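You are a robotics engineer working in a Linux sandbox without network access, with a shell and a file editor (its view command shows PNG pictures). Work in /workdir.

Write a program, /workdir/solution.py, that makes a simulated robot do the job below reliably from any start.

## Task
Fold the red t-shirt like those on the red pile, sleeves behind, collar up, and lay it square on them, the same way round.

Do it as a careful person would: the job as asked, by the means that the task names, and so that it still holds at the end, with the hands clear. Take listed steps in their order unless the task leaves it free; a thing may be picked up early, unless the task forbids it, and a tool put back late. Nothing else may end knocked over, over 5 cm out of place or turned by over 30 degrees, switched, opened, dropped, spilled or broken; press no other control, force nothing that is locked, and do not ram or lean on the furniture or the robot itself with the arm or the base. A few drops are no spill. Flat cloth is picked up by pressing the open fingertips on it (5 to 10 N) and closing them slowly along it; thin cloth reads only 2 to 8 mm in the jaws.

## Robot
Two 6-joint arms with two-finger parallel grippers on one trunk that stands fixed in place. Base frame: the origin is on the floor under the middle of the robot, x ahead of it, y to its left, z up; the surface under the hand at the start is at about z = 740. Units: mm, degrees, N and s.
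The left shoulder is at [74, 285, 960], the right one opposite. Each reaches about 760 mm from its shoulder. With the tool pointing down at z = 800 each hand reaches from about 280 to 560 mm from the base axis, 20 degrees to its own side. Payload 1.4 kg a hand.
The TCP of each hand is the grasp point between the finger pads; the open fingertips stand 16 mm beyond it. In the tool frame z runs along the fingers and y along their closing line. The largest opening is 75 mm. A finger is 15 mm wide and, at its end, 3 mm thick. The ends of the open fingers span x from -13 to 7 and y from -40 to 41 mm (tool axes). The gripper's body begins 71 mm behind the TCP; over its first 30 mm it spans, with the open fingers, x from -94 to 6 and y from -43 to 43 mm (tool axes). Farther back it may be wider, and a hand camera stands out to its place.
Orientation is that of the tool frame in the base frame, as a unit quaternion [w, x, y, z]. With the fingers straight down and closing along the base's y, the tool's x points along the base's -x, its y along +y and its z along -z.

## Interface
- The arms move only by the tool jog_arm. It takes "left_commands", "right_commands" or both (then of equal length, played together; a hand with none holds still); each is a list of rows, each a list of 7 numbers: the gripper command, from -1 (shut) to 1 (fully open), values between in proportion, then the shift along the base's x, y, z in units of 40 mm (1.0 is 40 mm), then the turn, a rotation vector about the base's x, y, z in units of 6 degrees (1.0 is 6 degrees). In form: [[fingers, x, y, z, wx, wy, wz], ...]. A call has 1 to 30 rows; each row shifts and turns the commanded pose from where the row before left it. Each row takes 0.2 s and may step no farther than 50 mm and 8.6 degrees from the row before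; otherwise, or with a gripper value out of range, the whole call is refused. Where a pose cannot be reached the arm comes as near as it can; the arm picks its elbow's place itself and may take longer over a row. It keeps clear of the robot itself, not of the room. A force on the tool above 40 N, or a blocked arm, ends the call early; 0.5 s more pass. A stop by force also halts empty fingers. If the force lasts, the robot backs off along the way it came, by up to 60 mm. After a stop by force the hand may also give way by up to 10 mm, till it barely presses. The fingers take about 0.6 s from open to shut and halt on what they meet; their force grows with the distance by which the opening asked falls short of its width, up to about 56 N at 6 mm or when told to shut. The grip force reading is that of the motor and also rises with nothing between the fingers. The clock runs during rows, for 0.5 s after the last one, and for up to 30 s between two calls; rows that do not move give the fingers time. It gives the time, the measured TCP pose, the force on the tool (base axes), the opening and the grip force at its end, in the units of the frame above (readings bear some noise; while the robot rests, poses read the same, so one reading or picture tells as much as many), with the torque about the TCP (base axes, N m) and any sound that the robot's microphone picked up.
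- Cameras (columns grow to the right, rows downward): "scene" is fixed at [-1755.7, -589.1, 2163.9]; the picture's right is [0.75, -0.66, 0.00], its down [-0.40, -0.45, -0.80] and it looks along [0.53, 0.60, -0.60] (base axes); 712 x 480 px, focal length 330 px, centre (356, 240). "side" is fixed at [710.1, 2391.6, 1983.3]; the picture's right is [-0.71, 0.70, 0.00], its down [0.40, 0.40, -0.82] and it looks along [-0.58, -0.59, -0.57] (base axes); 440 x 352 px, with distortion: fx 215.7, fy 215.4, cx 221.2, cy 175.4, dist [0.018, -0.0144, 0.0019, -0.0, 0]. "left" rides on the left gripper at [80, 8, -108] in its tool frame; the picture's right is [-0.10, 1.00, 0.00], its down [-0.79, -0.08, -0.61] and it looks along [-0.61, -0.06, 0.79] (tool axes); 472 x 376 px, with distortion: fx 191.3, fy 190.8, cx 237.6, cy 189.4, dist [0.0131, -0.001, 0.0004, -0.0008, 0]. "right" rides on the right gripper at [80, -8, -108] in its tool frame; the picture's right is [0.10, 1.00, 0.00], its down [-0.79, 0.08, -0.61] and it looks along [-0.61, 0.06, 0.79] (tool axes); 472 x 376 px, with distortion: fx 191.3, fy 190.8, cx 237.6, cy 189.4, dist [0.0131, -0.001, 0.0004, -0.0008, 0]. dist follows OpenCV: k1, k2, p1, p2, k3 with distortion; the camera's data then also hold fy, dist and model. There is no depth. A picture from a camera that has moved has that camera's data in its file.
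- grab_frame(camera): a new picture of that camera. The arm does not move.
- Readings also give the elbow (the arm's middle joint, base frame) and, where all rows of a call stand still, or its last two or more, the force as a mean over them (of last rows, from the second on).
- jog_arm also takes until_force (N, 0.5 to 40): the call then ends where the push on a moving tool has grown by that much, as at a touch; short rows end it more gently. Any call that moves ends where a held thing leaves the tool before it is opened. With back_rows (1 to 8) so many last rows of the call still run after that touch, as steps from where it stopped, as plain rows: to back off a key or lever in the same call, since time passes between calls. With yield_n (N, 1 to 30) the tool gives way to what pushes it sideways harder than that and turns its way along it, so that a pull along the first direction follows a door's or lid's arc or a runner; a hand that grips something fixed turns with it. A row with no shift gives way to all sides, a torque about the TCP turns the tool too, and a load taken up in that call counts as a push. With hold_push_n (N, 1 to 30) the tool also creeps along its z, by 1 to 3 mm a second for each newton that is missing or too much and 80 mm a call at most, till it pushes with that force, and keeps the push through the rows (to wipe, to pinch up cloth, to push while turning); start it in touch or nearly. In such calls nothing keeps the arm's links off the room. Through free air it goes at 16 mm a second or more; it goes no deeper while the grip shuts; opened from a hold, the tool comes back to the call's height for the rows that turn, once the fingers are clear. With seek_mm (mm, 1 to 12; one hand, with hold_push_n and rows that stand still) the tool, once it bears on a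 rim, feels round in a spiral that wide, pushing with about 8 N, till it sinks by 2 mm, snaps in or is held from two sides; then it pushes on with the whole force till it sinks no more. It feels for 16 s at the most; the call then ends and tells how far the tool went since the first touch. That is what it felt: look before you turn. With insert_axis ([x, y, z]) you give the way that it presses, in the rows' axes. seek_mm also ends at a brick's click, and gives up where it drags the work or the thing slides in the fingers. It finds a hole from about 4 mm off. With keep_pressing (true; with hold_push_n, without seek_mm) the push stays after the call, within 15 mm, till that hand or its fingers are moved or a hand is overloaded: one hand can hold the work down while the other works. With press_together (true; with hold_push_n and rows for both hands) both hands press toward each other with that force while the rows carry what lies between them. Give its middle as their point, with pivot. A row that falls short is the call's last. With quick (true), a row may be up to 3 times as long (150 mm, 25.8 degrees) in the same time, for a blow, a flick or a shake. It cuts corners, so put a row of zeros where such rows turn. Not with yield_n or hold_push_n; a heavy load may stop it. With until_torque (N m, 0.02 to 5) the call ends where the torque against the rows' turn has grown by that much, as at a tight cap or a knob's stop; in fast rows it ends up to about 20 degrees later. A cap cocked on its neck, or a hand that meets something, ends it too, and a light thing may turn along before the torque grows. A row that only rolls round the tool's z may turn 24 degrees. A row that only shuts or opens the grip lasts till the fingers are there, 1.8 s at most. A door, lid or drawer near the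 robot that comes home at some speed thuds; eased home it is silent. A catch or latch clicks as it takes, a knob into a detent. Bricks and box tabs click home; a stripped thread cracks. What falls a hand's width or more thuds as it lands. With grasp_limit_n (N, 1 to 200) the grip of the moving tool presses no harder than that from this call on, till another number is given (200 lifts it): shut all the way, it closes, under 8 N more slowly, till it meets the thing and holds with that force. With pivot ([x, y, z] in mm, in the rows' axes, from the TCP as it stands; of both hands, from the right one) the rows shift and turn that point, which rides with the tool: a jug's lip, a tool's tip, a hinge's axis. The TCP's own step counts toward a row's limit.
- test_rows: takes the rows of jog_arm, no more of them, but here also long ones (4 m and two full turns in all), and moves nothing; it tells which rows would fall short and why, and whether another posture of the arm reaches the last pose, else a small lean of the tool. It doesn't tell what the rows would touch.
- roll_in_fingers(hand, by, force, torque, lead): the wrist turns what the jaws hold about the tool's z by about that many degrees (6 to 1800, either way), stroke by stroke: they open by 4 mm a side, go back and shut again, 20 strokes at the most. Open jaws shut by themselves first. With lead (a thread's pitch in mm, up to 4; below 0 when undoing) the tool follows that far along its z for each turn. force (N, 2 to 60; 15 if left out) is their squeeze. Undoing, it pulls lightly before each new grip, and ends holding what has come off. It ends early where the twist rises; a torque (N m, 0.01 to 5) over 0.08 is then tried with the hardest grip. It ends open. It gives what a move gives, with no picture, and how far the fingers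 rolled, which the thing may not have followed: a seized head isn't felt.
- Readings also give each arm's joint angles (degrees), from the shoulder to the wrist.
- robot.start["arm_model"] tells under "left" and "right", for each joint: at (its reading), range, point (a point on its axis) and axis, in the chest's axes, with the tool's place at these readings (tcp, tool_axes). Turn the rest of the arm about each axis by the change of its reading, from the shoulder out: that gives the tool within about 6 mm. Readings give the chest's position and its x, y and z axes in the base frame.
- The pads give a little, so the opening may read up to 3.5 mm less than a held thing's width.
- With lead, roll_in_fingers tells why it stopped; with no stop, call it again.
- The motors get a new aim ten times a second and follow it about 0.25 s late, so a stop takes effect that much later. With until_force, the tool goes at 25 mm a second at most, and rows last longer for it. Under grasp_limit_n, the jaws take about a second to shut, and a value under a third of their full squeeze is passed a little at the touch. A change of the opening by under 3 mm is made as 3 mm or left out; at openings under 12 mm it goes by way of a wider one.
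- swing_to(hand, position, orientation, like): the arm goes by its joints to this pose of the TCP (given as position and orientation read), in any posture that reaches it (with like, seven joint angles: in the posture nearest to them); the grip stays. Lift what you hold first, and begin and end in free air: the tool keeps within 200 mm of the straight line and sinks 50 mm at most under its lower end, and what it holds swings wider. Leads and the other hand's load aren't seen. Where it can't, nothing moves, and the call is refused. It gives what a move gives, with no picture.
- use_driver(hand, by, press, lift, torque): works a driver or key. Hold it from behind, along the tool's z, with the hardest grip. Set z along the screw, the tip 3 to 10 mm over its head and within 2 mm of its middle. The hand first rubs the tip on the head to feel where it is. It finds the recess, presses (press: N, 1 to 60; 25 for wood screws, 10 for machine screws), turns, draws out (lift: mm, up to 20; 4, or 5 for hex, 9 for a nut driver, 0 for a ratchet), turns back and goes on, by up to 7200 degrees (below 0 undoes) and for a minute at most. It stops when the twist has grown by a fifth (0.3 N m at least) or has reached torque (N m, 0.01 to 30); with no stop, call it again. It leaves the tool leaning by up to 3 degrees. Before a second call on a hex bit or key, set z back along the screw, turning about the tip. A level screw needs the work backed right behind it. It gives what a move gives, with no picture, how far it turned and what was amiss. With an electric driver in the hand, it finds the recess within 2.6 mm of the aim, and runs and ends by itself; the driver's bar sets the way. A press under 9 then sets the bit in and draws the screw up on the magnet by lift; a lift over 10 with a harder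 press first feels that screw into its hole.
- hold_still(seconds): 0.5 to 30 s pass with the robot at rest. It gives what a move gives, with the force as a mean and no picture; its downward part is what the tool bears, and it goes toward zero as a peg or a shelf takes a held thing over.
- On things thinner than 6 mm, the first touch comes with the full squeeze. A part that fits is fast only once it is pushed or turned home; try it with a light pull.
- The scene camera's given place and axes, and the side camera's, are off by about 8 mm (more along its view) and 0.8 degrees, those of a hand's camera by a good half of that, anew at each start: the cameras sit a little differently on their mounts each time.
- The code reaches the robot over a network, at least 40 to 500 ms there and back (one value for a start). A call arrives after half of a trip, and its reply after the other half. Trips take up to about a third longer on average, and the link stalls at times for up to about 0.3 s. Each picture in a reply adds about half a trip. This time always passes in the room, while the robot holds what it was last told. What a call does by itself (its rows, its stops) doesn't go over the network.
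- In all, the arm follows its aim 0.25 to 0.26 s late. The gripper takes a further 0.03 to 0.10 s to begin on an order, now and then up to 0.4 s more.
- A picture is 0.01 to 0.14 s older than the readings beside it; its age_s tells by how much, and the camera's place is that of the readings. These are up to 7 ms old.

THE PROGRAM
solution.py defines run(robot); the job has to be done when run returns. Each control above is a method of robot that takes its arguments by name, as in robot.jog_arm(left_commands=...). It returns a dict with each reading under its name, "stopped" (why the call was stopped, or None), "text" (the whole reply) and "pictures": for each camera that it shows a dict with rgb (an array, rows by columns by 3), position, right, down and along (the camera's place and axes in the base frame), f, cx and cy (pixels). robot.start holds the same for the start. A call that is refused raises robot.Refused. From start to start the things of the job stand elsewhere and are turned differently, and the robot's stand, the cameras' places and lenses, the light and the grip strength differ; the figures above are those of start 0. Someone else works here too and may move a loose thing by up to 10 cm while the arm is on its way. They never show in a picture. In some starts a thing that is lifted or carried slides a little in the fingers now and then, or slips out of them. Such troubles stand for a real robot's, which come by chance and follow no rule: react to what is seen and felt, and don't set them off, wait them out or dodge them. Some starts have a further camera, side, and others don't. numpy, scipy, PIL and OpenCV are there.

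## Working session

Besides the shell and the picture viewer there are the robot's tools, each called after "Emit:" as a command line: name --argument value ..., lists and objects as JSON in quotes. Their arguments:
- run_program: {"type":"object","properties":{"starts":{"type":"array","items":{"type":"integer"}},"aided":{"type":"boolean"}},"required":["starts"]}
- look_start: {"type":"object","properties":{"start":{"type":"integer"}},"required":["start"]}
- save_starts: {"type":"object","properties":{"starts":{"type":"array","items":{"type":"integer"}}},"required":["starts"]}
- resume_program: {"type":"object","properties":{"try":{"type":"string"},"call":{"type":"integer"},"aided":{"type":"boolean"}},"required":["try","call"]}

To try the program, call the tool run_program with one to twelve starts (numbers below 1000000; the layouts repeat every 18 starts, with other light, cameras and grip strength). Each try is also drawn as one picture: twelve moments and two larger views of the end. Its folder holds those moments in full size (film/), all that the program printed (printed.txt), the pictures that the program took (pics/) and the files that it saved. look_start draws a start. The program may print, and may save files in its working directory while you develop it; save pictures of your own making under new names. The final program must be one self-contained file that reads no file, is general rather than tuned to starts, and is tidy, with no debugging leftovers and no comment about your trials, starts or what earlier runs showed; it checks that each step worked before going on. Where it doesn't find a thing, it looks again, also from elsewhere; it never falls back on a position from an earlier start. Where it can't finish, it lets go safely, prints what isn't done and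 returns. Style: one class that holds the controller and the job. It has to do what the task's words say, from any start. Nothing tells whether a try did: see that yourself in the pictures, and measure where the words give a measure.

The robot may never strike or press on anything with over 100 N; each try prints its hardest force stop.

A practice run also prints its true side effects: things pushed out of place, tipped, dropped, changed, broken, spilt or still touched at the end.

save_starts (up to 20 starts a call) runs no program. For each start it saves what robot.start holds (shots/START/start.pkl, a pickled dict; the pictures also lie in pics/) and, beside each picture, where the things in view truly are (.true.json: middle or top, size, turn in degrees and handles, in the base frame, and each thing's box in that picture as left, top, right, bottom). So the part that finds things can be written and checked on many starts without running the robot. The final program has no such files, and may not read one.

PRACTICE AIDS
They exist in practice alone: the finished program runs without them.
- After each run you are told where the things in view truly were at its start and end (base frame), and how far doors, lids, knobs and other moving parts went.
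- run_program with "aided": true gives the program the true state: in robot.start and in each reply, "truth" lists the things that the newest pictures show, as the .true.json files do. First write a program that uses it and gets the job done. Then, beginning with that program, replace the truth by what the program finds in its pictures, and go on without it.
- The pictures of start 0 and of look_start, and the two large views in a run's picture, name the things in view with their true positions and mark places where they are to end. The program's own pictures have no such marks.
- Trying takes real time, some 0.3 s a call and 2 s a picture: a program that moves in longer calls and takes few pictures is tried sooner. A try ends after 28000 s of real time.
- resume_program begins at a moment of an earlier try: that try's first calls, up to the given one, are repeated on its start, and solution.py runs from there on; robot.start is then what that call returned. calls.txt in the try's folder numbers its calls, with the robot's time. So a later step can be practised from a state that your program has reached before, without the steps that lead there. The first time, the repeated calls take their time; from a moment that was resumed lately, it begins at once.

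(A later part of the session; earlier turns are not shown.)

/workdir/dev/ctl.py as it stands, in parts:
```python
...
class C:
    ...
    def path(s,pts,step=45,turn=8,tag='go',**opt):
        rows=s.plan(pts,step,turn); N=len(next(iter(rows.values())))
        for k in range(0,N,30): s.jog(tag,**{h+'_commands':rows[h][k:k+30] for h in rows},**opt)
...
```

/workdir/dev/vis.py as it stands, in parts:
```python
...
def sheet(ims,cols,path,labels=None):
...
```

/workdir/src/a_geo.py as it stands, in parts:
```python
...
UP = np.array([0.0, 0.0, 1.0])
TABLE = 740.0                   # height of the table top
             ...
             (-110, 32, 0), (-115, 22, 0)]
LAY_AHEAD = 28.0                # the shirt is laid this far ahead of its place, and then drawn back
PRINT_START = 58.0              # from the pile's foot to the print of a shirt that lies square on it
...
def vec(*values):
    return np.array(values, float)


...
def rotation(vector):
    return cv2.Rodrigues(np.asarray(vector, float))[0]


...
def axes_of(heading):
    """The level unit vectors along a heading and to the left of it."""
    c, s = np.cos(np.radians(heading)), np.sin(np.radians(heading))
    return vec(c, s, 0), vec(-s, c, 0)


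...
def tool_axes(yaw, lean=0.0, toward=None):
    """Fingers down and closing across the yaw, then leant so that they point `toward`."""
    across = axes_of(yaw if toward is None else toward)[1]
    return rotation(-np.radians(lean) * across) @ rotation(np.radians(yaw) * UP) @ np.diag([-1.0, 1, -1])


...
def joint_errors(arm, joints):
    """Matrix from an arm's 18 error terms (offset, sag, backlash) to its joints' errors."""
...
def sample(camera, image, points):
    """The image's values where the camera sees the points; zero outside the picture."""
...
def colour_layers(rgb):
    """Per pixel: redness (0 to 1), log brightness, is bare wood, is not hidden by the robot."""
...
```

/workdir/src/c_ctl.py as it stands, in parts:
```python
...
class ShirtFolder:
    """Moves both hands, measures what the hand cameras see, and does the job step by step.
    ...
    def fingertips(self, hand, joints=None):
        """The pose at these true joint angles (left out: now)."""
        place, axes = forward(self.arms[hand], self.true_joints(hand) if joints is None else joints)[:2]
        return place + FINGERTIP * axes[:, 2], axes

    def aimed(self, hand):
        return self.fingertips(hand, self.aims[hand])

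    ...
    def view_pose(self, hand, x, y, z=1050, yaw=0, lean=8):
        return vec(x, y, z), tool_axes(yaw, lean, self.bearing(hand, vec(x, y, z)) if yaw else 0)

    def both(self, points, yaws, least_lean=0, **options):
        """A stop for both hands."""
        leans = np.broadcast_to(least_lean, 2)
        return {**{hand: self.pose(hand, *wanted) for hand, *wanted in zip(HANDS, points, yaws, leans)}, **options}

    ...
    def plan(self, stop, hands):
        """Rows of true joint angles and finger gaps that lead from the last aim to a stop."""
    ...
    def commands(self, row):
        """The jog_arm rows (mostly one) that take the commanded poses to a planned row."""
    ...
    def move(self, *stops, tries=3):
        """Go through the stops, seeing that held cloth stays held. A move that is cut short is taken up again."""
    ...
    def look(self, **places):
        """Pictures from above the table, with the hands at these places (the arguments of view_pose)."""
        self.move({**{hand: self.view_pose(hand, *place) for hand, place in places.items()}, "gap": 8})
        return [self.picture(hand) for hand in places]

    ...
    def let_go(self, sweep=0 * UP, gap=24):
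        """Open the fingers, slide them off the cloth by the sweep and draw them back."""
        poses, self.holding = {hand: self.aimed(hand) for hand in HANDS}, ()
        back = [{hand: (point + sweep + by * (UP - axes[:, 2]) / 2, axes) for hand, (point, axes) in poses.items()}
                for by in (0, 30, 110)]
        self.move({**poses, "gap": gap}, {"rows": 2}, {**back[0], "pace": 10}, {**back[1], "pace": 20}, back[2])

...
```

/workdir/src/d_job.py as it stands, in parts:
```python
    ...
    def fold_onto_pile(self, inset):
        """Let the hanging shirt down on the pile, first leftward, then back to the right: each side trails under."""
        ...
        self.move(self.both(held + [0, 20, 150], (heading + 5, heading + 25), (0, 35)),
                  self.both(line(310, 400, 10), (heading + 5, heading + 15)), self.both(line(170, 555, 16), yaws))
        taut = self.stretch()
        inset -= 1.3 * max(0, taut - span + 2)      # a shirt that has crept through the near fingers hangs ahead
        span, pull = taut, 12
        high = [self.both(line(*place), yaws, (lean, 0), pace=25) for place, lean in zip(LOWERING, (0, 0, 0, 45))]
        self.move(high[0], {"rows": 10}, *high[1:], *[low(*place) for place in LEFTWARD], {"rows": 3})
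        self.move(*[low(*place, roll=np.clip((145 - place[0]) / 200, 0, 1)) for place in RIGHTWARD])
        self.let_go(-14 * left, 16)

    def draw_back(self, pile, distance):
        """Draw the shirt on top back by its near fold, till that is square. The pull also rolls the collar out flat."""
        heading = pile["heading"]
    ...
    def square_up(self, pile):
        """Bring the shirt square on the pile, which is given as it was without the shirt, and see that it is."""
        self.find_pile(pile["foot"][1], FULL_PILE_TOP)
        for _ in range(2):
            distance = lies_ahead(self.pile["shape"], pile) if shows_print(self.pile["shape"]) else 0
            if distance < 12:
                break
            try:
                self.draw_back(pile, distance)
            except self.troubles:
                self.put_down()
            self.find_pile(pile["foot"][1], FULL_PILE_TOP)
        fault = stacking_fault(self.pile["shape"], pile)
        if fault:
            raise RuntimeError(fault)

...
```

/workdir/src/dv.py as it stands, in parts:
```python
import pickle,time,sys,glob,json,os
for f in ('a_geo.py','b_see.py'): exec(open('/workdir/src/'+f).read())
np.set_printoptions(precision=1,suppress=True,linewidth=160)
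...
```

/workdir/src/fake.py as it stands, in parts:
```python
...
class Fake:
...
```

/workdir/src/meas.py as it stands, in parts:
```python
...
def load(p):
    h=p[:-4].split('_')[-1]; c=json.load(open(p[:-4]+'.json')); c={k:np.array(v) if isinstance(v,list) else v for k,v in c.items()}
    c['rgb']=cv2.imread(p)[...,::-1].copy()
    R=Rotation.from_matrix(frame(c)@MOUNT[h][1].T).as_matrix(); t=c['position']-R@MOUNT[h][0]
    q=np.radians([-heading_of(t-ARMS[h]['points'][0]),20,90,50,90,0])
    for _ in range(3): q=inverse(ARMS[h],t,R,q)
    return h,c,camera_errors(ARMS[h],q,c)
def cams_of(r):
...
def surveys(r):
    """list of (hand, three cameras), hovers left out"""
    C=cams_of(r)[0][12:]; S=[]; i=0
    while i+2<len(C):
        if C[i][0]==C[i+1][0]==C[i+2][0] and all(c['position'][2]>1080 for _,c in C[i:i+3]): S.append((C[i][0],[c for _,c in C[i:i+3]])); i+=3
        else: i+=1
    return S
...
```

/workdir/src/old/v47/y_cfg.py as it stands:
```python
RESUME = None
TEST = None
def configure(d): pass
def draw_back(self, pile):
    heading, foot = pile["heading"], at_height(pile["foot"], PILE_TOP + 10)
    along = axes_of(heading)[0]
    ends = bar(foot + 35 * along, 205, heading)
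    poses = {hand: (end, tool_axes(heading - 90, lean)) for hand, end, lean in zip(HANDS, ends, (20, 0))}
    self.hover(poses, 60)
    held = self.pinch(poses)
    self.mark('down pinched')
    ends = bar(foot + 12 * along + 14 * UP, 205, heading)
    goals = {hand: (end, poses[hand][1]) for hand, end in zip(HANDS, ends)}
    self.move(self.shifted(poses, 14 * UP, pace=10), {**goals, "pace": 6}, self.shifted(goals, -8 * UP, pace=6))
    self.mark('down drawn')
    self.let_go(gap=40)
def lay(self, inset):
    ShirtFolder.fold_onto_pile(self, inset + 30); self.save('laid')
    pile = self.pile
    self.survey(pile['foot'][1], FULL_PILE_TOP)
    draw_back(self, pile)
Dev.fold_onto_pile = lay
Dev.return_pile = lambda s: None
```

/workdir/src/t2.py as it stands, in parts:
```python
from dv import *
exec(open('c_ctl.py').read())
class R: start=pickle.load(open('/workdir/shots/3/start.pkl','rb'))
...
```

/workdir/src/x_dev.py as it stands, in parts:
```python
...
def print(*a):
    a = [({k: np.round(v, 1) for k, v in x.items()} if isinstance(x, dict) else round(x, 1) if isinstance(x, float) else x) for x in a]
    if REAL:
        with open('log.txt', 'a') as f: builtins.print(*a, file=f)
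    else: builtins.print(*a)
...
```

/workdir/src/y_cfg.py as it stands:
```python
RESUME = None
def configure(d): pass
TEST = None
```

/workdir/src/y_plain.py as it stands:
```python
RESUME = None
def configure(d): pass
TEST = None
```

View /workdir/v/a.png

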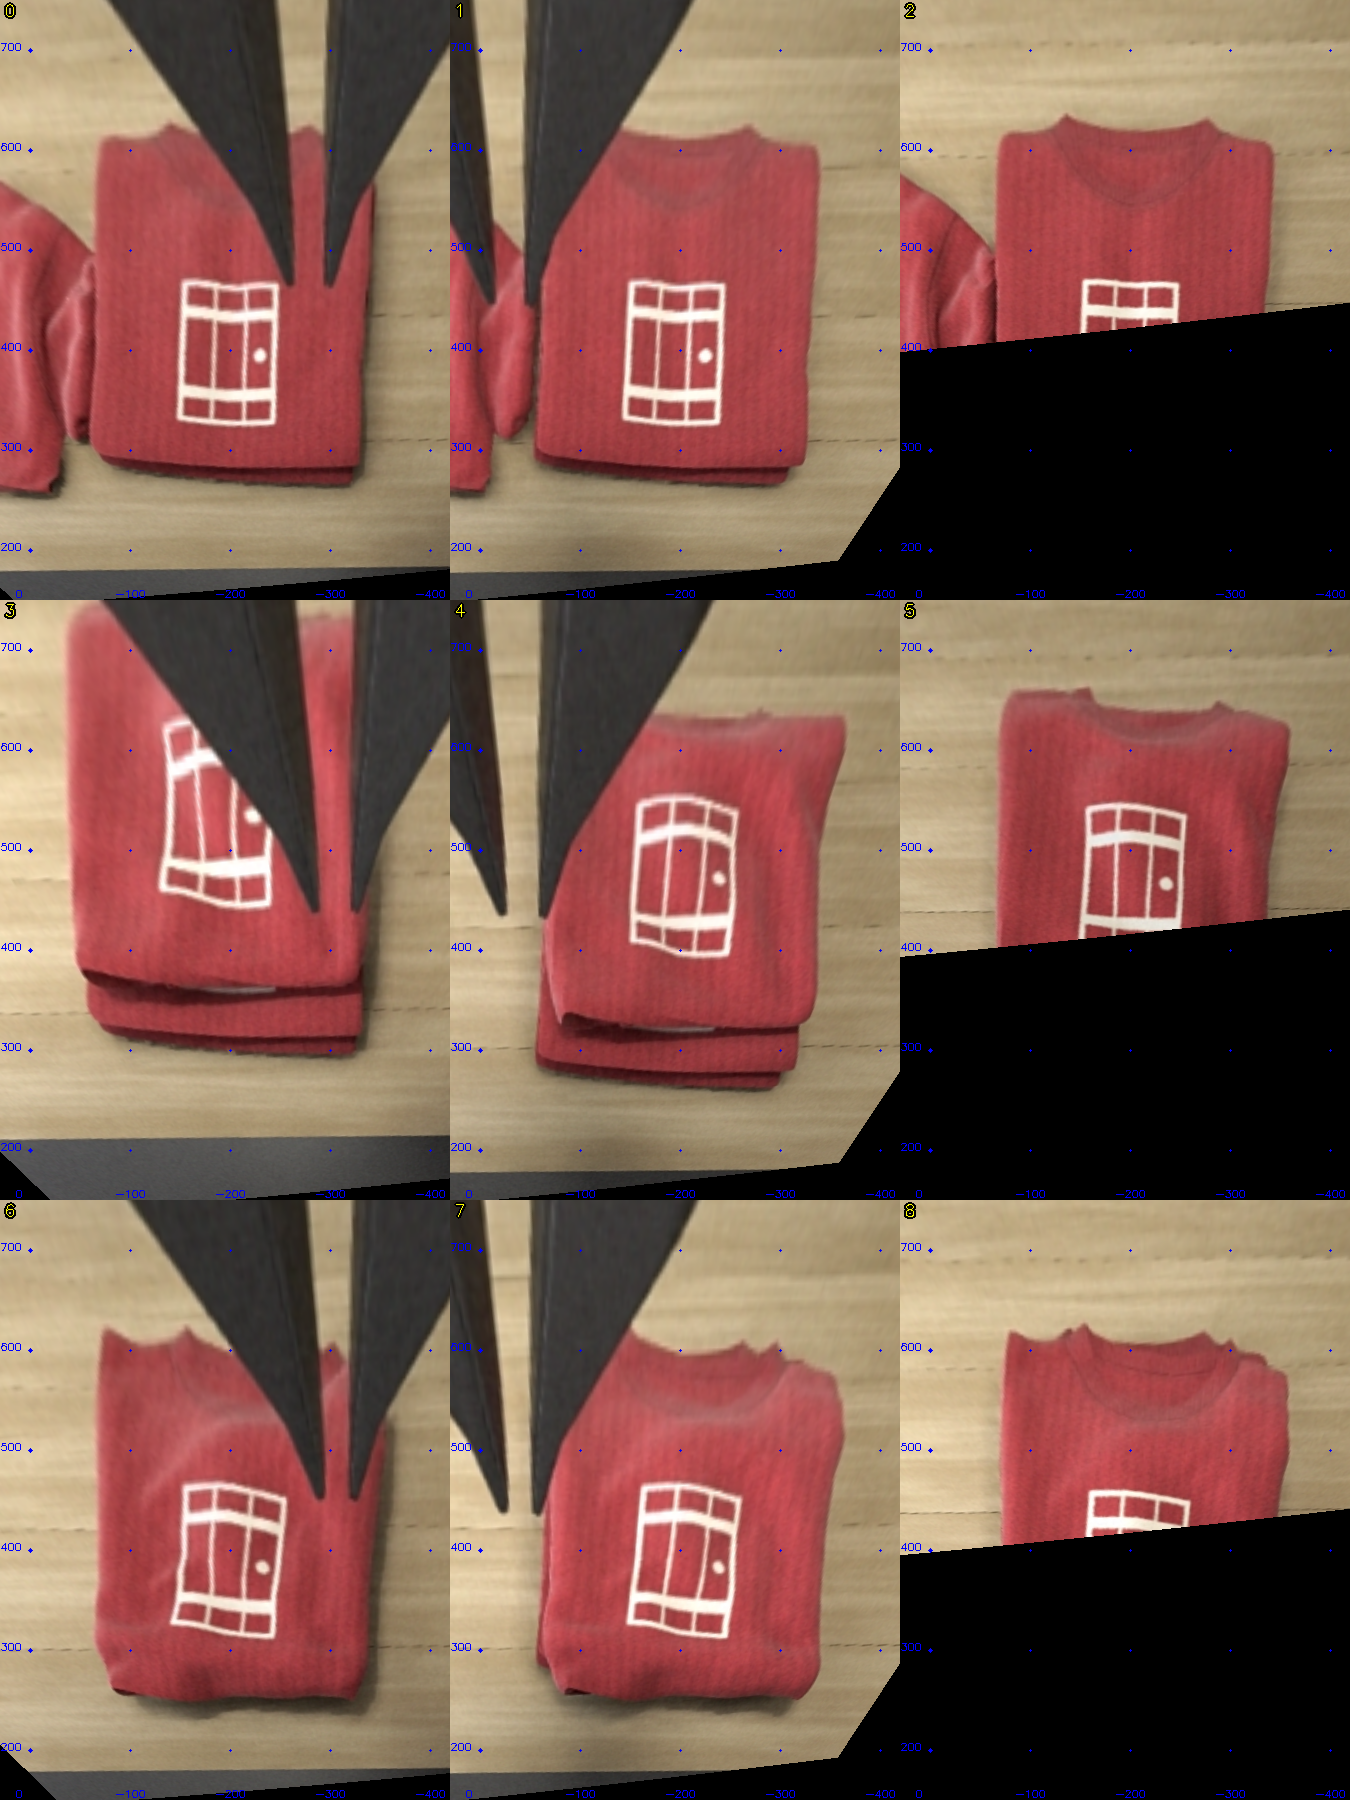

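```bash
cd /workdir/src; cat > t26.py <<'E'
from meas import *
P=np.dstack(np.broadcast_arrays(*np.ogrid[190:520:2,-700:600:2],TABLE))
def grain(c):
    L=sample(c,colour_layers(c['rgb']),P); w=(L[...,2]>.99).astype('f4'); s=L[...,1]*w
    g=lambda a,k:cv2.GaussianBlur(a,(0,0),k)
    r=P-c['position']; d=np.linalg.norm(r,axis=2); q=(-r[...,2]/d>.7)
    return (g(s,1)/(g(w,1)+1e-3)-g(s,5)/(g(w,5)+1e-3))*(g(w,2)>.95)*q,(g(w,2)>.95)*q*1.
def shift(a,b):
    sc=[]
    for k in range(-30,31):
        A,WA=np.roll(a[0],-k,0),np.roll(a[1],-k,0); W=WA*b[1]
        sc.append((A*b[0]*W).sum()/np.sqrt((A*A*W).sum()*(b[0]**2*W).sum()+1e-9))
    k=np.argmax(sc); return 2*(k-30),sc[k]
def one(r):
    if os.path.exists(r+'/log.txt'):
        V=[pickle.load(open(f,'rb'))[0] for f in sorted(glob.glob(r+'/view*.pkl'))]; cal=V[0]; S=V[1:]
        if len(cal)<12: return ''
    else: cal=[c for _,c in cams_of(r)[0][:12]]; S=[c for _,c in surveys(r)]
    G=[grain(c) for c in cal]; W=sum(g[1] for g in G); ref=sum(g[0] for g in G)/(W+1e-6),(W>0)*1.
    return os.path.basename(r)+' age %.2f '%cal[0].get('age_s',0)+' | '.join(('L' if s[0]['position'][1]>0 else 'R')+' '.join('%d%s'%(k,'?'*int(q<.3)) for k,q in (shift(grain(c),ref) for c in s[:2])) for s in S)
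if __name__=='__main__':
    runs=[r for a in sys.argv[1:] for r in sorted(glob.glob(f'/workdir/runs/{a}*'))]
    for t in Pool(2).imap(one,runs): print(t,flush=True)
E
time python3 t26.py 048 047 046 040 039 038 037 036 035 034
```

```text
048_start124 age 0.05 L0 0 | L0 0 | R0 -2 | R0 0 | R-2 -2 | L0 0 | R-2 -2 | R-2 -2 | R0 0 | R0 -2
048_start125 age 0.11 L0 0 | L0 0 | R0 -2 | R0 -2 | R0 -2 | L0 0 | R-2 -2 | R-2 -2 | R0 -2
048_start126 age 0.03 L-2 -2 | L0 0 | R-2 0 | R0 0 | R0 0 | R0 -2 | L0 0 | R0 -2 | R0 -2 | R0 0 | R-2 0 | R0 0
048_start127 age 0.10 L0 -2 | L0 0 | R0 -2 | R-2 -2 | L-2 0 | R36 -2 | R-2 -2 | R0 -2
047_start82 age 0.04 L-2 2 | L-4 0 | R-4 -2 | R-2 0 | R-2 0 | L-4 0 | R-2 0 | R-2 0
047_start83 age 0.04 L0 -2 | L0 0 | R0 -2 | R0 -4 | R-2 -4 | R-2 -4 | L0 -2 | R-2 -4 | R-2 -4
047_start84 age 0.09 L0 -2 | L0 0 | R-2 -2 | R0 0 | R-2 -2 | L0 0 | R-2 -2 | R-2 -2
047_start85 age 0.02 L-2 0 | L-4 -2 | R-4 -2 | R-4 0 | R-2 -2 | L-4 -2 | R-2 -2 | R-2 -2
046_start120 age 0.04 L0 0 | L0 0 | R0 0 | R0 0 | R0 0 | L0 0 | R0 -2 | R0 0 | R0 -2
046_start121 age 0.09 L0 0 | L-2 -2 | R-4 0 | R-2 0 | R0 2 | L-2 -2 | R-2 0 | R0 0 | R-2 -2
046_start122 age 0.09 L0 0 | L0 0 | R-2 -2 | R-2 -2 | R-2 -2 | L0 0 | R-2 -2 | R-2 -2 | R0 -2
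046_start123 age 0.03 L0 2 | L-2 0 | R-2 -2 | R-2 0 | R-2 0 | R-2 -2 | L-2 0 | R-6 -2 | R0 -2 | R-2 0 | R-2 -2
040_start75 age 0.04 L0 0 | L-2 0 | R-2 0 | R-2 0 | R0 0 | L-2 0 | R0 0
040_start76 age 0.03 L0 0 | L0 0 | R0 0 | R2 0 | R0 -2 | R0 -4 | L0 0 | R0 -4
040_start77 age 0.11 L-2 0 | L-2 -2 | R0 0 | R0 -2 | R0 -2 | R0 -2 | L-4 -2 | R2 -2
040_start81 age 0.08 L-2 0 | L-4 0 | R-2 -2 | R-2 0 | R0 0 | R0 -2 | L-4 0 | R0 -2
039_start108 age 0.12 L0 0 | L-2 0 | R0 0 | R0 0 | R0 0 | R0 -2 | L-2 0 | R0 -2 | R0 -2 | R0 0 | R0 0
039_start113 age 0.04 L-2 -2 | L-2 -2 | R0 0 | R0 -2 | R0 -2 | R-2 -4 | L-2 -2 | R-2 -4 | R0 -2 | R0 -2 | R0 0
039_start117 age 0.05 L0 2 | L48 0 | R0 0 | R0 0 | R0 0 | R0 -2 | L-2 2 | R0 -2 | R0 0 | R0 0
039_start95 age 0.04 L-2 0 | L-2 -2 | R0 0 | R0 -2 | R0 -2 | R-4 -4 | L-2 -2 | R-4 -4 | R0 -2 | R0 -2 | R0 -2
038_start108 age 0.12 L0 0 | L0 0 | R0 0 | R0 0 | R0 -2 | R0 -2 | L0 0 | R0 -2 | R0 -2 | R0 0 | R0 0
038_start109 age 0.03 L0 0 | L0 0 | R0 -2 | R-2 -2 | L0 0 | R-2 -2 | R0 -2
038_start113 age 0.04 L-2 -2 | L0 -2 | R0 0 | R0 -2 | R0 -2 | R-2 -2 | L0 0 | R-2 -4 | R0 -2 | R0 -2 | R0 0
038_start117 age 0.05 L0 2 | L38 2 | R0 0 | R0 0 | R0 0 | R0 -2 | L44 2 | R-10 -2 | R0 0 | R0 0 | R0 0
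037_start56 age 0.12 L0 0 | L0 0 | R-2 0 | R-2 0 | R0 0 | R0 0 | L-2 0 | R0 -2 | R0 0 | R0 0 | R-2 -2
037_start57 age 0.03 L0 0 | L-2 0 | R-2 0 | R0 0 | R0 0 | L-2 0 | R0 0 | R0 0 | R-2 0
037_start58 age 0.03 L0 0 | L0 0 | R2 0 | R2 0 | R2 0 | R0 -2 | L0 0 | R0 -2 | R2 0 | R2 0
037_start61 age 0.11 L0 0 | L-2 0 | R-2 -2 | R-2 0 | R0 -2 | L-2 0 | R-2 -2 | R-2 0 | R-2 -2
036_start55 age 0.04 L0 -2 | L-2 0 | R-2 -2 | R-4 -2 | L-2 0 | R8 -4 | R-2 -4
036_start59 age 0.11 L-2 0 | L-2 -2 | R0 0 | R-2 0 | R0 -2 | R-2 -2 | L-2 -2 | R-2 -2 | R0 0 | R2 -2 | R0 0
036_start60 age 0.03 L0 -2 | L0 0 | R0 0 | R0 0 | R0 -2 | L0 0 | R0 -2 | R2 0 | R2 0
036_start71 age 0.05 L-2 -2 | L0 -2 | R0 0 | R0 0 | R0 -2 | L-2 0 | R0 -4 | R0 -2
035_start51 age 0.11 L0 2 | L-2 0 | R-4 -2 | R-4 -2 | R-2 0 | R0 0 | L-4 0 | R-2 -2 | R0 0 | R-2 0 | R-2 -2
035_start54 age 0.04 L-2 0 | L-2 0 | R0 0 | R0 -2 | R0 -2 | R-2 -2 | L-2 0 | R-2 -4 | R0 -2 | R0 -2 | R0 0
035_start63 age 0.03 L0 2 | L46 0 | R-2 0 | R0 0 | R0 0 | R0 0 | L44 0 | R0 0 | R0 0 | R0 0
035_start65 age 0.04 L0 -2 | L-2 -2 | R0 -2 | R0 -2 | R0 -4 | R-2 -2 | L-2 -2 | R-2 -4 | R0 -4 | R2 -2 | R2 -2
034_start44 age 0.04 L0 -2 | L0 0 | R-2 -2 | R0 0 | R-2 -2 | L0 0 | R-2 -2 | R0 0 | R-2 -2
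034_start48 age 0.02 L2 0 | L0 2 | R-2 -2 | R0 0 | R0 0 | L-2 0 | R0 -2 | R0 0 | R0 -2
034_start49 age 0.04 L-2 0 | L-2 -2 | R-4 -2 | R-2 0 | R0 0 | L-4 -2 | R0 0 | R-2 0 | R-4 0
034_start50 age 0.04 L0 0 | L0 0 | R-2 -2 | R-2 0 | R-2 -2 | L0 0 | R-2 -2 | R0 -2 | R0 -2
real	1m29.196s
user	2m31.889s
sys	0m18.178s
```

```bash
cd /workdir/src; python3 - <<'E'
from meas import *
np.set_printoptions(precision=2,suppress=True,linewidth=200)
for r in sorted(glob.glob('/workdir/runs/048*'))+sorted(glob.glob('/workdir/runs/046*')):
    th=cams_of(r)[1]
    for k in (0,24): print(r[-12:],'LR'[k>0],np.degrees(th[k:k+6]),np.degrees(th[k+6:k+12]),np.degrees(th[k+12:k+18]))
E
cat > t27.py <<'E'
import sys; sys.argv=['x','1']
src=open('fake.py').read().replace("if __name__=='__main__':","if 0:")
exec(src)
f=Fake(1); d=Dev(f)
al,le=axes_of(-3)
p=vec(284+28+275,-191-115-14,804)
d.move({'left':d.view_pose('left',260,330,1000),'right':(p+100*UP,tool_axes(-3,25))})
R=rotation(np.radians(55)*al)@tool_axes(-3,12)
d.move({'right':(p,R)}); d.let_go(-14*le,16)
print(np.degrees(d.arms['right']['limits']))
print(np.degrees(d.aims['right']))
for row in d.plan({'right':d.view_pose('right',255,-311,1030,0,3),'gap':8},['right']):
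    q=row['right'][0]; pt,R=d.fingertips('right',q); print(np.degrees(q),pt,R[:,2]*100,len(d.commands(row)), joint_errors(d.arms['right'],q)[:,6:12].diagonal()*100)
E
cp y_plain.py y_cfg.py; sh ../mk; python3 t27.py; sh ../mkfinal; sed -n 105,112p ../runs/048_start127/calls.txt; ls ../runs/048_start127; cat ../runs/048_start127/pics/132_right.json
```

```text
048_start124 L [-2.76  0.46  0.45  3.73 -0.16  0.25] [ 0.   -0.    0.04  0.22  0.29  0.02] [0.   0.01 0.01 0.27 0.43 0.13]
048_start124 R [ 3.47  0.39 -0.16 -2.68  0.54 -0.85] [ 0.    0.   -0.02  0.17 -0.37 -0.01] [ 0.    0.01 -0.   -0.12  0.31 -0.1 ]
048_start125 L [-0.21  0.02  0.03 -0.56 -0.89  2.11] [ 0.    0.01 -0.    0.03  0.1   0.01] [ 0.    0.    0.   -0.02  0.28  0.08]
048_start125 R [ 0.6   0.36  0.14 -0.64  0.93 -2.8 ] [ 0.   -0.02  0.03  0.18 -0.14  0.02] [0.   0.01 0.   0.06 0.33 0.14]
048_start126 L [ 0.78 -0.17 -0.22 -1.31  1.65  0.65] [ 0.    0.02 -0.    0.11  0.07  0.01] [ 0.   -0.   -0.   -0.08  0.25  0.09]
048_start126 R [ 0.1   0.17 -0.03 -1.35  0.18  2.46] [ 0.   -0.    0.01  0.25 -0.12 -0.04] [ 0.    0.   -0.    0.14  0.2  -0.29]
048_start127 L [-0.57  0.2  -0.51 -1.2  -1.78 -1.84] [ 0.    0.02 -0.05  0.05  0.15 -0.  ] [ 0.    0.   -0.01 -0.08  0.21 -0.02]
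048_start127 R [ 0.69  0.28 -0.14 -3.84  1.44 -0.81] [ 0.   -0.01  0.01 -0.05 -0.23  0.02] [ 0.    0.01 -0.    0.    0.11  0.12]
046_start120 L [-1.66  0.24  0.35  2.29 -0.33  3.42] [ 0.   -0.    0.04  0.24  0.15  0.02] [0.   0.   0.01 0.17 0.3  0.13]
046_start120 R [ 1.93  0.49  0.22 -0.76  0.62 -0.42] [ 0.   -0.    0.    0.35 -0.22 -0.01] [ 0.    0.01  0.    0.08  0.33 -0.1 ]
046_start121 L [ 1.23 -0.45 -0.43 -2.08  0.73  1.23] [ 0.    0.02 -0.    0.24  0.17  0.05] [ 0.   -0.01 -0.01 -0.13 -0.04  0.37]
046_start121 R [-1.35  0.58 -0.18 -0.72 -1.63 -1.38] [ 0.    0.   -0.03  0.24 -0.24  0.02] [ 0.    0.01 -0.   -0.03  0.23  0.15]
046_start122 L [-1.2   0.17 -0.27  1.9   0.92 -1.63] [ 0.    0.01 -0.01  0.22  0.21 -0.  ] [ 0.    0.   -0.01  0.14  0.28 -0.  ]
046_start122 R [ 1.91 -0.08 -0.61 -1.77 -0.29 -0.02] [ 0.    0.03 -0.06  0.17 -0.03 -0.01] [ 0.   -0.   -0.01 -0.14  0.08 -0.09]
046_start123 L [-1.25  0.13  0.47  2.22 -1.91 -0.79] [ 0.    0.01  0.05  0.16  0.29 -0.02] [ 0.    0.    0.01  0.17  0.23 -0.11]
046_start123 R [-0.13  0.56  0.52  1.04 -2.13 -0.07] [ 0.   -0.01  0.04  0.46 -0.3  -0.01] [ 0.    0.01  0.01  0.3   0.38 -0.06]
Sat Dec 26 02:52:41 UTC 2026
[[-144.  -84.   30.  -84.    6. -114.]
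 [ 169.  114.  171.   84.  174.  114.]]
[-25.2  68.6  31.1  73.6  33.9  -7.4]
[-24.6  51.7  55.4  66.7  40.5  -9.5] [ 531.5 -368.6  907.4] [ 38.   66.2 -64.6] 1 [   0.  1032.5  443.3   -0.8   29.7  -25.1]
[-23.6  39.4  69.4  64.6  47.2 -10.7] [ 492.3 -360.4  925. ] [ 34.9  58.9 -72.9] 1 [  0.  920.3 443.6   0.5  25.1 -22.1]
[-22.2  28.6  79.5  64.7  54.  -11.4] [ 453.  -352.2  942.5] [ 31.6  50.7 -80.2] 1 [  0.  805.7 446.    2.4  20.3 -18.9]
[-20.2  18.7  87.1  66.1  60.8 -11.4] [ 413.8 -344.   960. ] [ 28.3  41.5 -86.4] 1 [  0.  689.8 449.3   4.7  15.4 -15.4]
[-17.6   9.4  92.9  68.9  67.8 -10.9] [ 374.5 -335.8  977.5] [ 25.1  31.7 -91.5] 1 [  0.  574.4 451.6   6.9  10.5 -11.6]
[-14.1   0.8  96.9  72.7  74.9  -9.5] [ 335.2 -327.5  995.1] [ 21.9  21.3 -95.2] 1 [  0.  461.9 450.9   8.5   5.9  -7.8]
[-9.3 -6.9 99.3 77.8 82.3 -7. ] [ 296.  -319.3 1012.6] [ 18.8  10.5 -97.7] 1 [  0.  355.1 445.1   8.9   1.7  -3.8]
[ -2.7 -13.5 100.4  84.   89.9  -2.7] [ 256.7 -311.1 1030.1] [ 15.9  -0.6 -98.7] 1 [  0.  257.8 432.7   7.1  -1.5   0.2]
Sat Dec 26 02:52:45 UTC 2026
105 213.8 s jog_arm
106 216.5 s jog_arm
107 220.2 s jog_arm
108 222.5 s jog_arm
109 222.5 s grab_frame
110 224.4 s jog_arm
111 224.4 s grab_frame
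112 226.1 s jog_arm
calls.txt
film
film.png
pics
printed.txt
solution.py
{"position": [147.1, -319.9, 1141.9], "right": [-0.0738, 0.9971, 0.0157], "down": [0.7375, 0.044, 0.6738], "along": [0.6712, 0.0613, -0.7387], "f": 191.3, "cx": 237.6, "cy": 189.4, "fy": 190.8, "dist": [0.0131, -0.001, 0.0004, -0.0008, 0], "model": "radial", "age_s": 0.093}
```

```bash
cd /workdir/src; python3 - <<'E'
from t26 import *
ims=[]
S=surveys('/workdir/runs/038_start117')
for k in (1,6,7):
    for c in S[k][1][:2]: ims.append(Pic([c],745,(100,700),(-100,560) if k<7 else (-500,160),1.4).im)
sheet(ims,2,'/workdir/v/a.png',[str(i) for i in range(9)])
E
```

```text
(no output)
```

View /workdir/v/a.png

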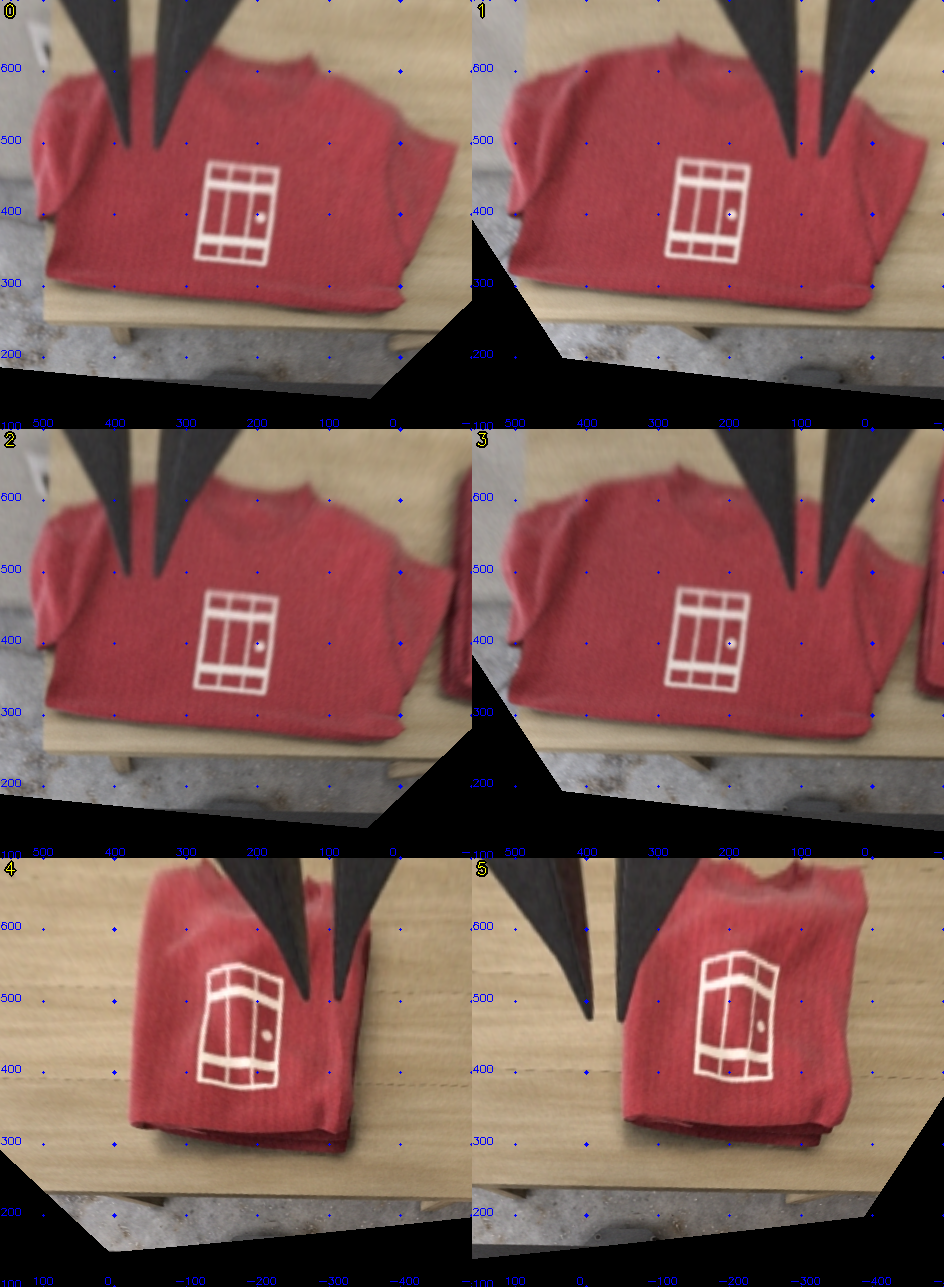

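```bash
cd /workdir; ls runs/048_start125/film; python3 - <<'E'
import glob,cv2,numpy as np
rows=[]
for s in (124,125,126):
    P=sorted(glob.glob(f'runs/048_start{s}/pics/*_right.png'))[-3:]
    rows.append(np.hstack([cv2.resize(cv2.imread(p)[y:y+200,100:370],None,fx=2,fy=2,interpolation=cv2.INTER_CUBIC) for p,y in zip(P,(90,90,0))]))
cv2.imwrite('v/b.png',np.vstack(rows))
E
```

```text
00_0s.png
01_18s.png
02_51s.png
03_69s.png
04_89s.png
05_115s.png
06_153s.png
07_182s.png
08_218s.png
09_259s.png
10_303s.png
11_342s.png
```

View /workdir/v/b.png

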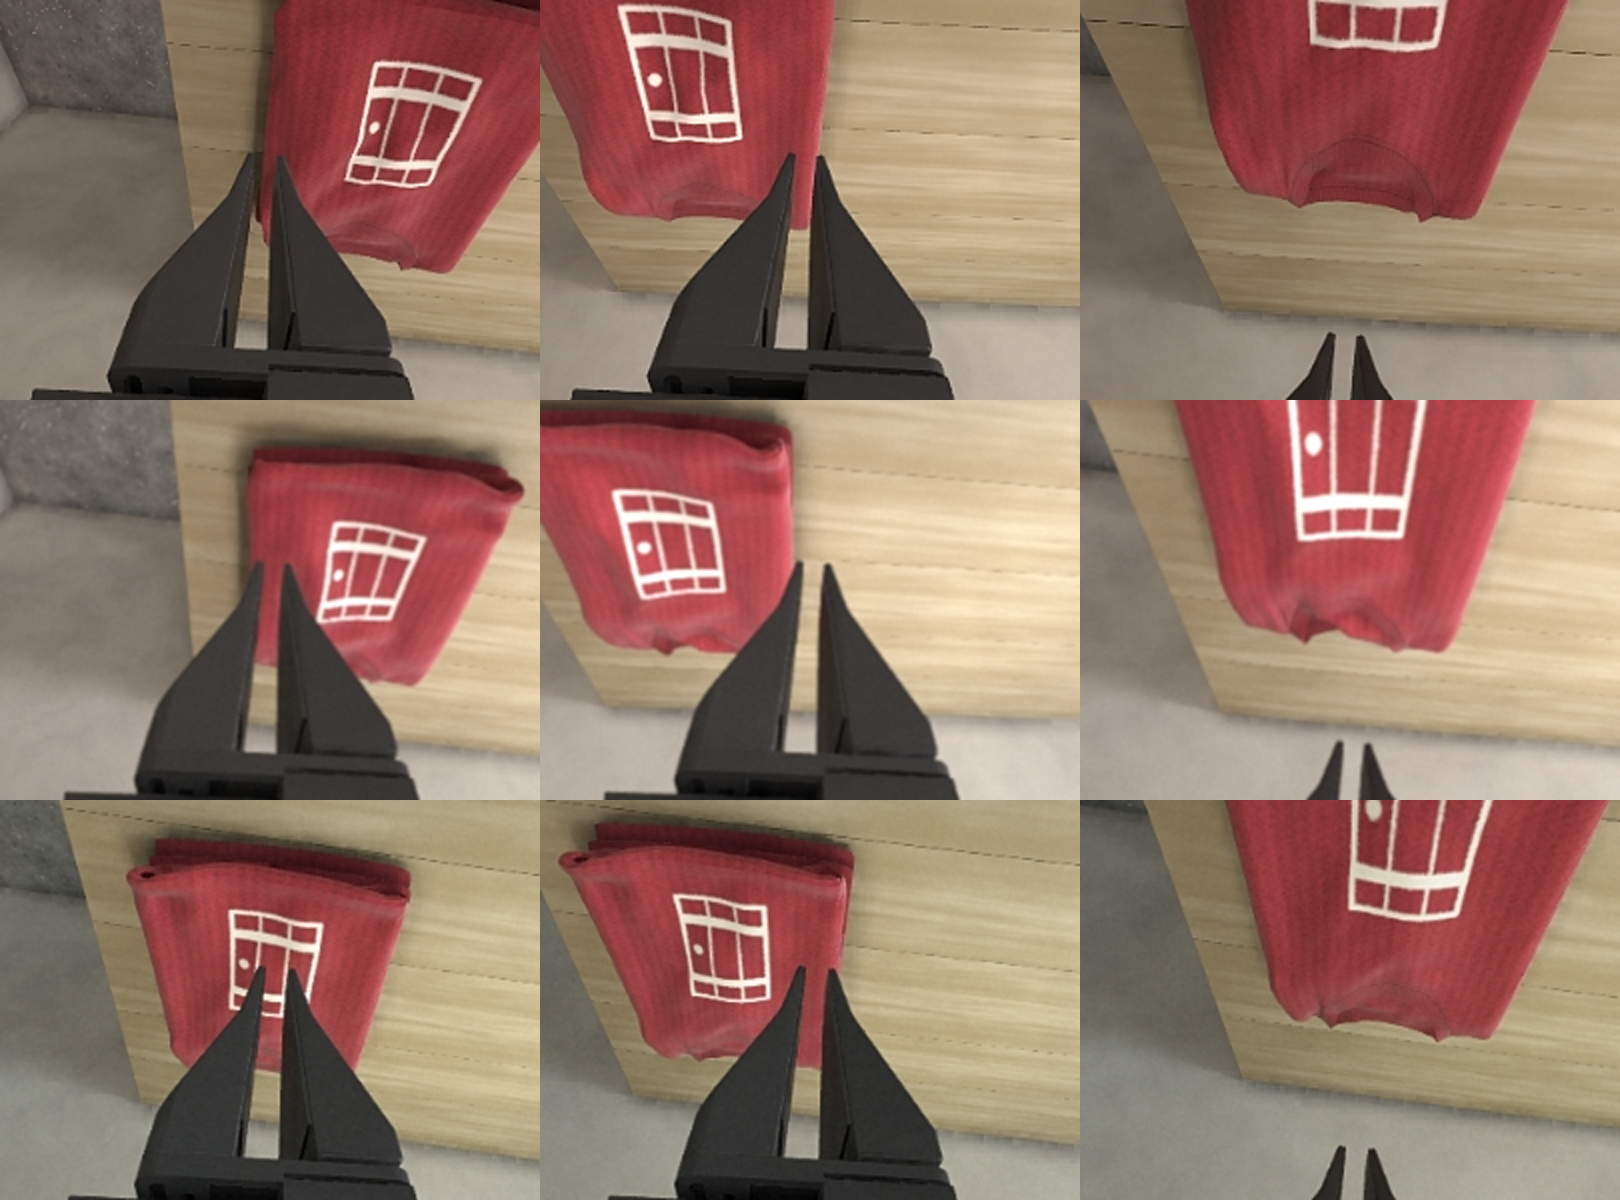

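View /workdir/runs/048_start125/film.png

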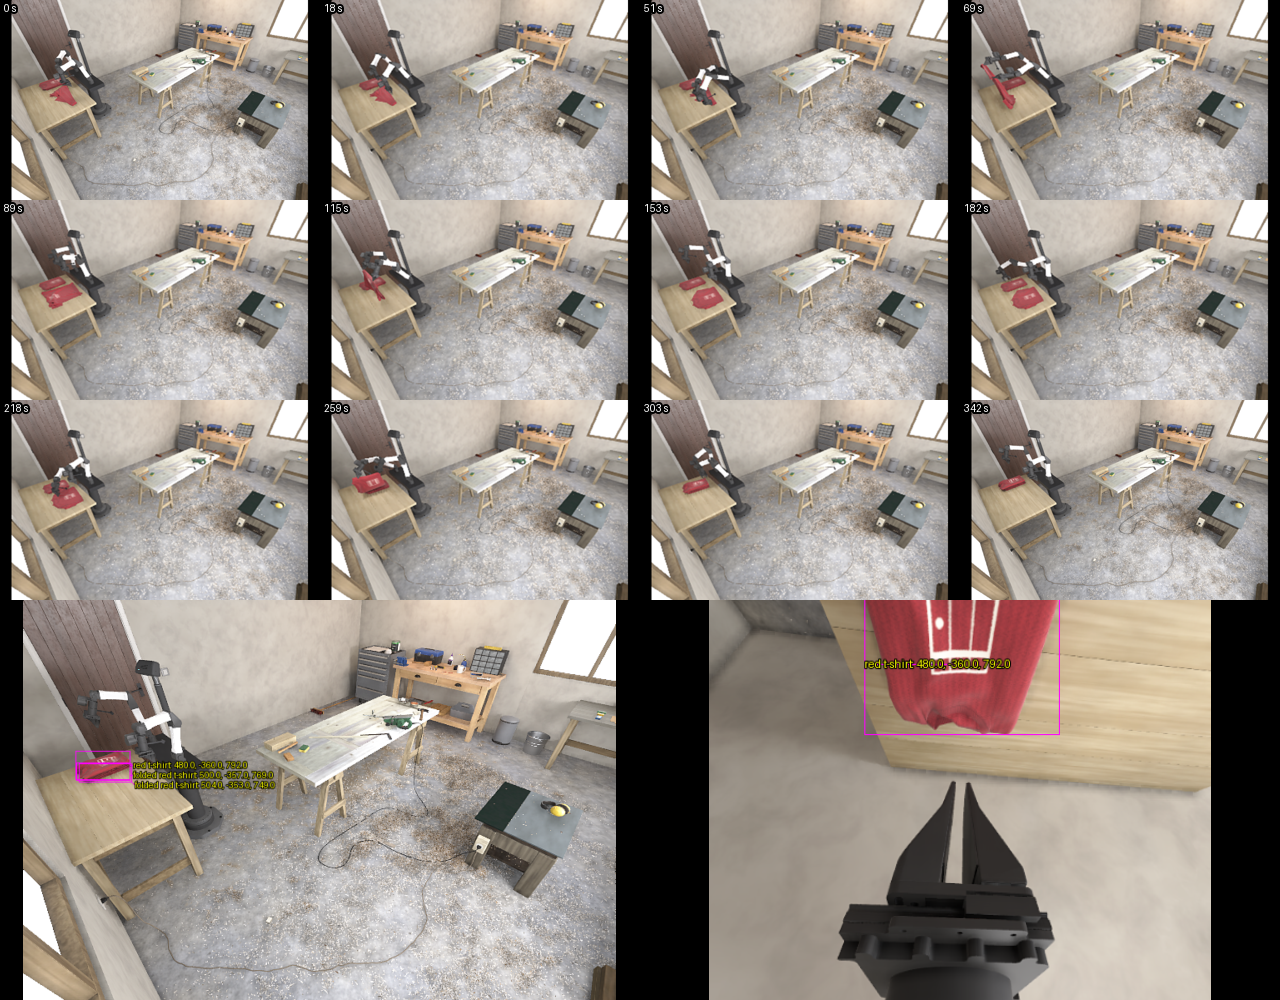

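```bash
cd /workdir; python3 - <<'E'
def sub(f,a,b):
    s=open(f).read(); assert s.count(a)==1,(f,a,s.count(a)); open(f,'w').write(s.replace(a,b))
A,B,C,D=['src/'+x for x in('a_geo.py','b_see.py','c_ctl.py','d_job.py')]
sub(C,'''        """Pictures from above the table, with the hands at these places (the arguments of view_pose)."""
        self.move({**{hand: self.view_pose(hand, *place) for hand, place in places.items()}, "gap": 8})
''','''        """Pictures from above the table, with the hands at rest at these places (the arguments of view_pose)."""
        poses = {hand: self.view_pose(hand, *place) for hand, place in places.items()}
        self.move({**poses, "gap": 8}, {"rows": 2})
''')
sub(A,'LAY_AHEAD = 28.0','LAY_AHEAD = 25.0')
sub(D,'self.draw_back(pile, distance)\n            except','self.draw_back(pile, min(distance, 50))\n            except')
sub(D,'''        self.let_go(-14 * left, 16)
''','''        self.let_go(-14 * left, 16)
        self.move({"left": self.view_pose("left", 260, 330, 1000)},
                  {"right": self.view_pose("right", 408, foot[1], 1090, 0, 28)})
''')
E
cd src; cp y_plain.py y_cfg.py; sh ../mk; cat > t27.py <<'E'
import sys; sys.argv=['x','1']
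src=open('fake.py').read().replace("if __name__=='__main__':","if 0:")
exec(src)
f=Fake(1); d=Dev(f); os.environ['V']='1'
d.move({'left':d.view_pose('left',260,330,1000),'right':d.view_pose('right',408,-180,1090,0,28)})
d.move(d.both([vec(290,100,760),vec(550,100,760)],(0,0)))
d.pile={'foot':vec(290,-185,0),'heading':-5}
Dev.stretch=lambda s:np.linalg.norm(s.aimed('left')[0]-s.aimed('right')[0])+2
print('--')
ShirtFolder.fold_onto_pile(d,20)
E
python3 t27.py; sh ../mkfinal; python3 undefined.py | grep -v "unused local"
```

```text
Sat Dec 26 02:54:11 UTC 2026
[6: arm 208 body 166 table 268 dq 5] [258 330 1016] [400 -180 1104]
[11: arm 40 body 68 table 71 dq 18] [290 100 776] [544 95 774]
--
[17: arm 44 body 76 table 100 dq 12] [381 20 1341] [621 -89 1331]
[30: arm 48 body 244 table 375 dq 6] [342 -179 1148] [602 -255 1142]
[15: arm 79 body 210 table 300 dq 12] [353 26 1068] [625 -29 1067]
[25: arm 96 body 66 table 78 dq 6] [312 -295 815] [586 -337 813]
[9: arm 83 body 61 table 78 dq 7] [296 -273 909] [566 -393 899]
[22: arm 122 body 83 table 165 dq 24] [258 330 1016] [400 -190 1104]
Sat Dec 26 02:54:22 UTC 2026
unused globals {'run'}
missing attrs set()
unused {'__init__', 'work'}
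```

Emit:
run_program --starts '[128,129,130,131]'

```text
start 128: the program ran to its end; ended at 458 s after 196 calls; force stops 0; side effects: none; picture: runs/049_start128/film.png
truly, at the start (base frame, mm): red t-shirt middle [413.0, -25.0, 756.0], its own corners (two of the hem, then the upper outer ends) [[507.0, 354.0, 743.0], [558.0, -12.0, 742.0], [526.0, -137.0, 741.0], [441.0, -188.0, 741.0]], the middle of its top edge [225.0, -177.0, 746.0], 33% lying open
truly, at the end (base frame, mm): red t-shirt middle [355.0, -534.0, 792.0], its own corners (two of the hem, then the upper outer ends) [[453.0, -553.0, 786.0], [469.0, -576.0, 790.0], [422.0, -495.0, 792.0], [440.0, -570.0, 780.0]], the middle of its top edge [553.0, -540.0, 781.0], 29% lying open; folded red t-shirt middle [384.0, -534.0, 769.0], turned -92.0 degrees; folded red t-shirt middle [386.0, -536.0, 749.0], turned -93.0 degrees

start 129: the program ran to its end; ended at 399 s after 181 calls; force stops 0; side effects: none; picture: runs/049_start129/film.png
truly, at the start (base frame, mm): red t-shirt middle [391.0, 7.0, 756.0], its own corners (two of the hem, then the upper outer ends) [[357.0, 395.0, 743.0], [524.0, 67.0, 742.0], [534.0, -62.0, 741.0], [470.0, -138.0, 741.0]], the middle of its top edge [263.0, -197.0, 746.0], 32% lying open; folded red t-shirt middle [464.0, -454.0, 769.0], turned -88.0 degrees; folded red t-shirt middle [470.0, -449.0, 749.0], turned -91.0 degrees
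truly, at the end (base frame, mm): red t-shirt middle [467.0, -456.0, 792.0], its own corners (two of the hem, then the upper outer ends) [[585.0, -444.0, 781.0], [584.0, -474.0, 784.0], [521.0, -420.0, 789.0], [541.0, -503.0, 783.0]], the middle of its top edge [660.0, -451.0, 781.0], 29% lying open; folded red t-shirt middle [471.0, -451.0, 769.0], turned -88.0 degrees; folded red t-shirt middle [474.0, -449.0, 749.0], turned -89.0 degrees
Not done: the shirt folded neatly on the pile (it sticks out over the pile).

start 130: the program ran to its end; ended at 402 s after 168 calls; force stops 0; side effects: none; picture: runs/049_start130/film.png
truly, at the start (base frame, mm): red t-shirt middle [418.0, -73.0, 756.0], its own corners (two of the hem, then the upper outer ends) [[475.0, 313.0, 743.0], [561.0, -46.0, 742.0], [541.0, -174.0, 741.0], [461.0, -233.0, 741.0]], the middle of its top edge [246.0, -242.0, 746.0], 33% lying open; folded red t-shirt middle [417.0, -497.0, 769.0], turned -99.0 degrees; folded red t-shirt middle [421.0, -495.0, 749.0], turned -102.0 degrees
truly, at the end (base frame, mm): red t-shirt middle [417.0, -496.0, 792.0], its own corners (two of the hem, then the upper outer ends) [[560.0, -454.0, 781.0], [509.0, -576.0, 800.0], [499.0, -498.0, 801.0], [456.0, -544.0, 780.0]], the middle of its top edge [591.0, -521.0, 786.0], 29% lying open; folded red t-shirt middle [428.0, -489.0, 769.0], turned -99.0 degrees; folded red t-shirt middle [431.0, -494.0, 749.0], turned -100.0 degrees

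start 131: the program ran to its end; ended at 399 s after 195 calls; force stops 0; side effects: none; picture: runs/049_start131/film.png
truly, at the start (base frame, mm): red t-shirt middle [408.0, -116.0, 756.0], its own corners (two of the hem, then the upper outer ends) [[370.0, 272.0, 743.0], [540.0, -55.0, 742.0], [551.0, -184.0, 741.0], [488.0, -261.0, 741.0]], the middle of its top edge [281.0, -321.0, 746.0], 33% lying open; folded red t-shirt middle [413.0, -582.0, 769.0], turned -82.0 degrees; folded red t-shirt middle [416.0, -570.0, 749.0], turned -84.0 degrees
truly, at the end (base frame, mm): red t-shirt middle [410.0, -588.0, 791.0], its own corners (two of the hem, then the upper outer ends) [[548.0, -534.0, 781.0], [525.0, -632.0, 795.0], [452.0, -555.0, 793.0], [483.0, -619.0, 780.0]], the middle of its top edge [589.0, -558.0, 782.0], 28% lying open; folded red t-shirt middle [430.0, -577.0, 769.0], turned -83.0 degrees; folded red t-shirt middle [427.0, -570.0, 749.0], turned -83.0 degrees
Not done: the shirt folded neatly on the pile (it does not lie in the middle of the pile).
```

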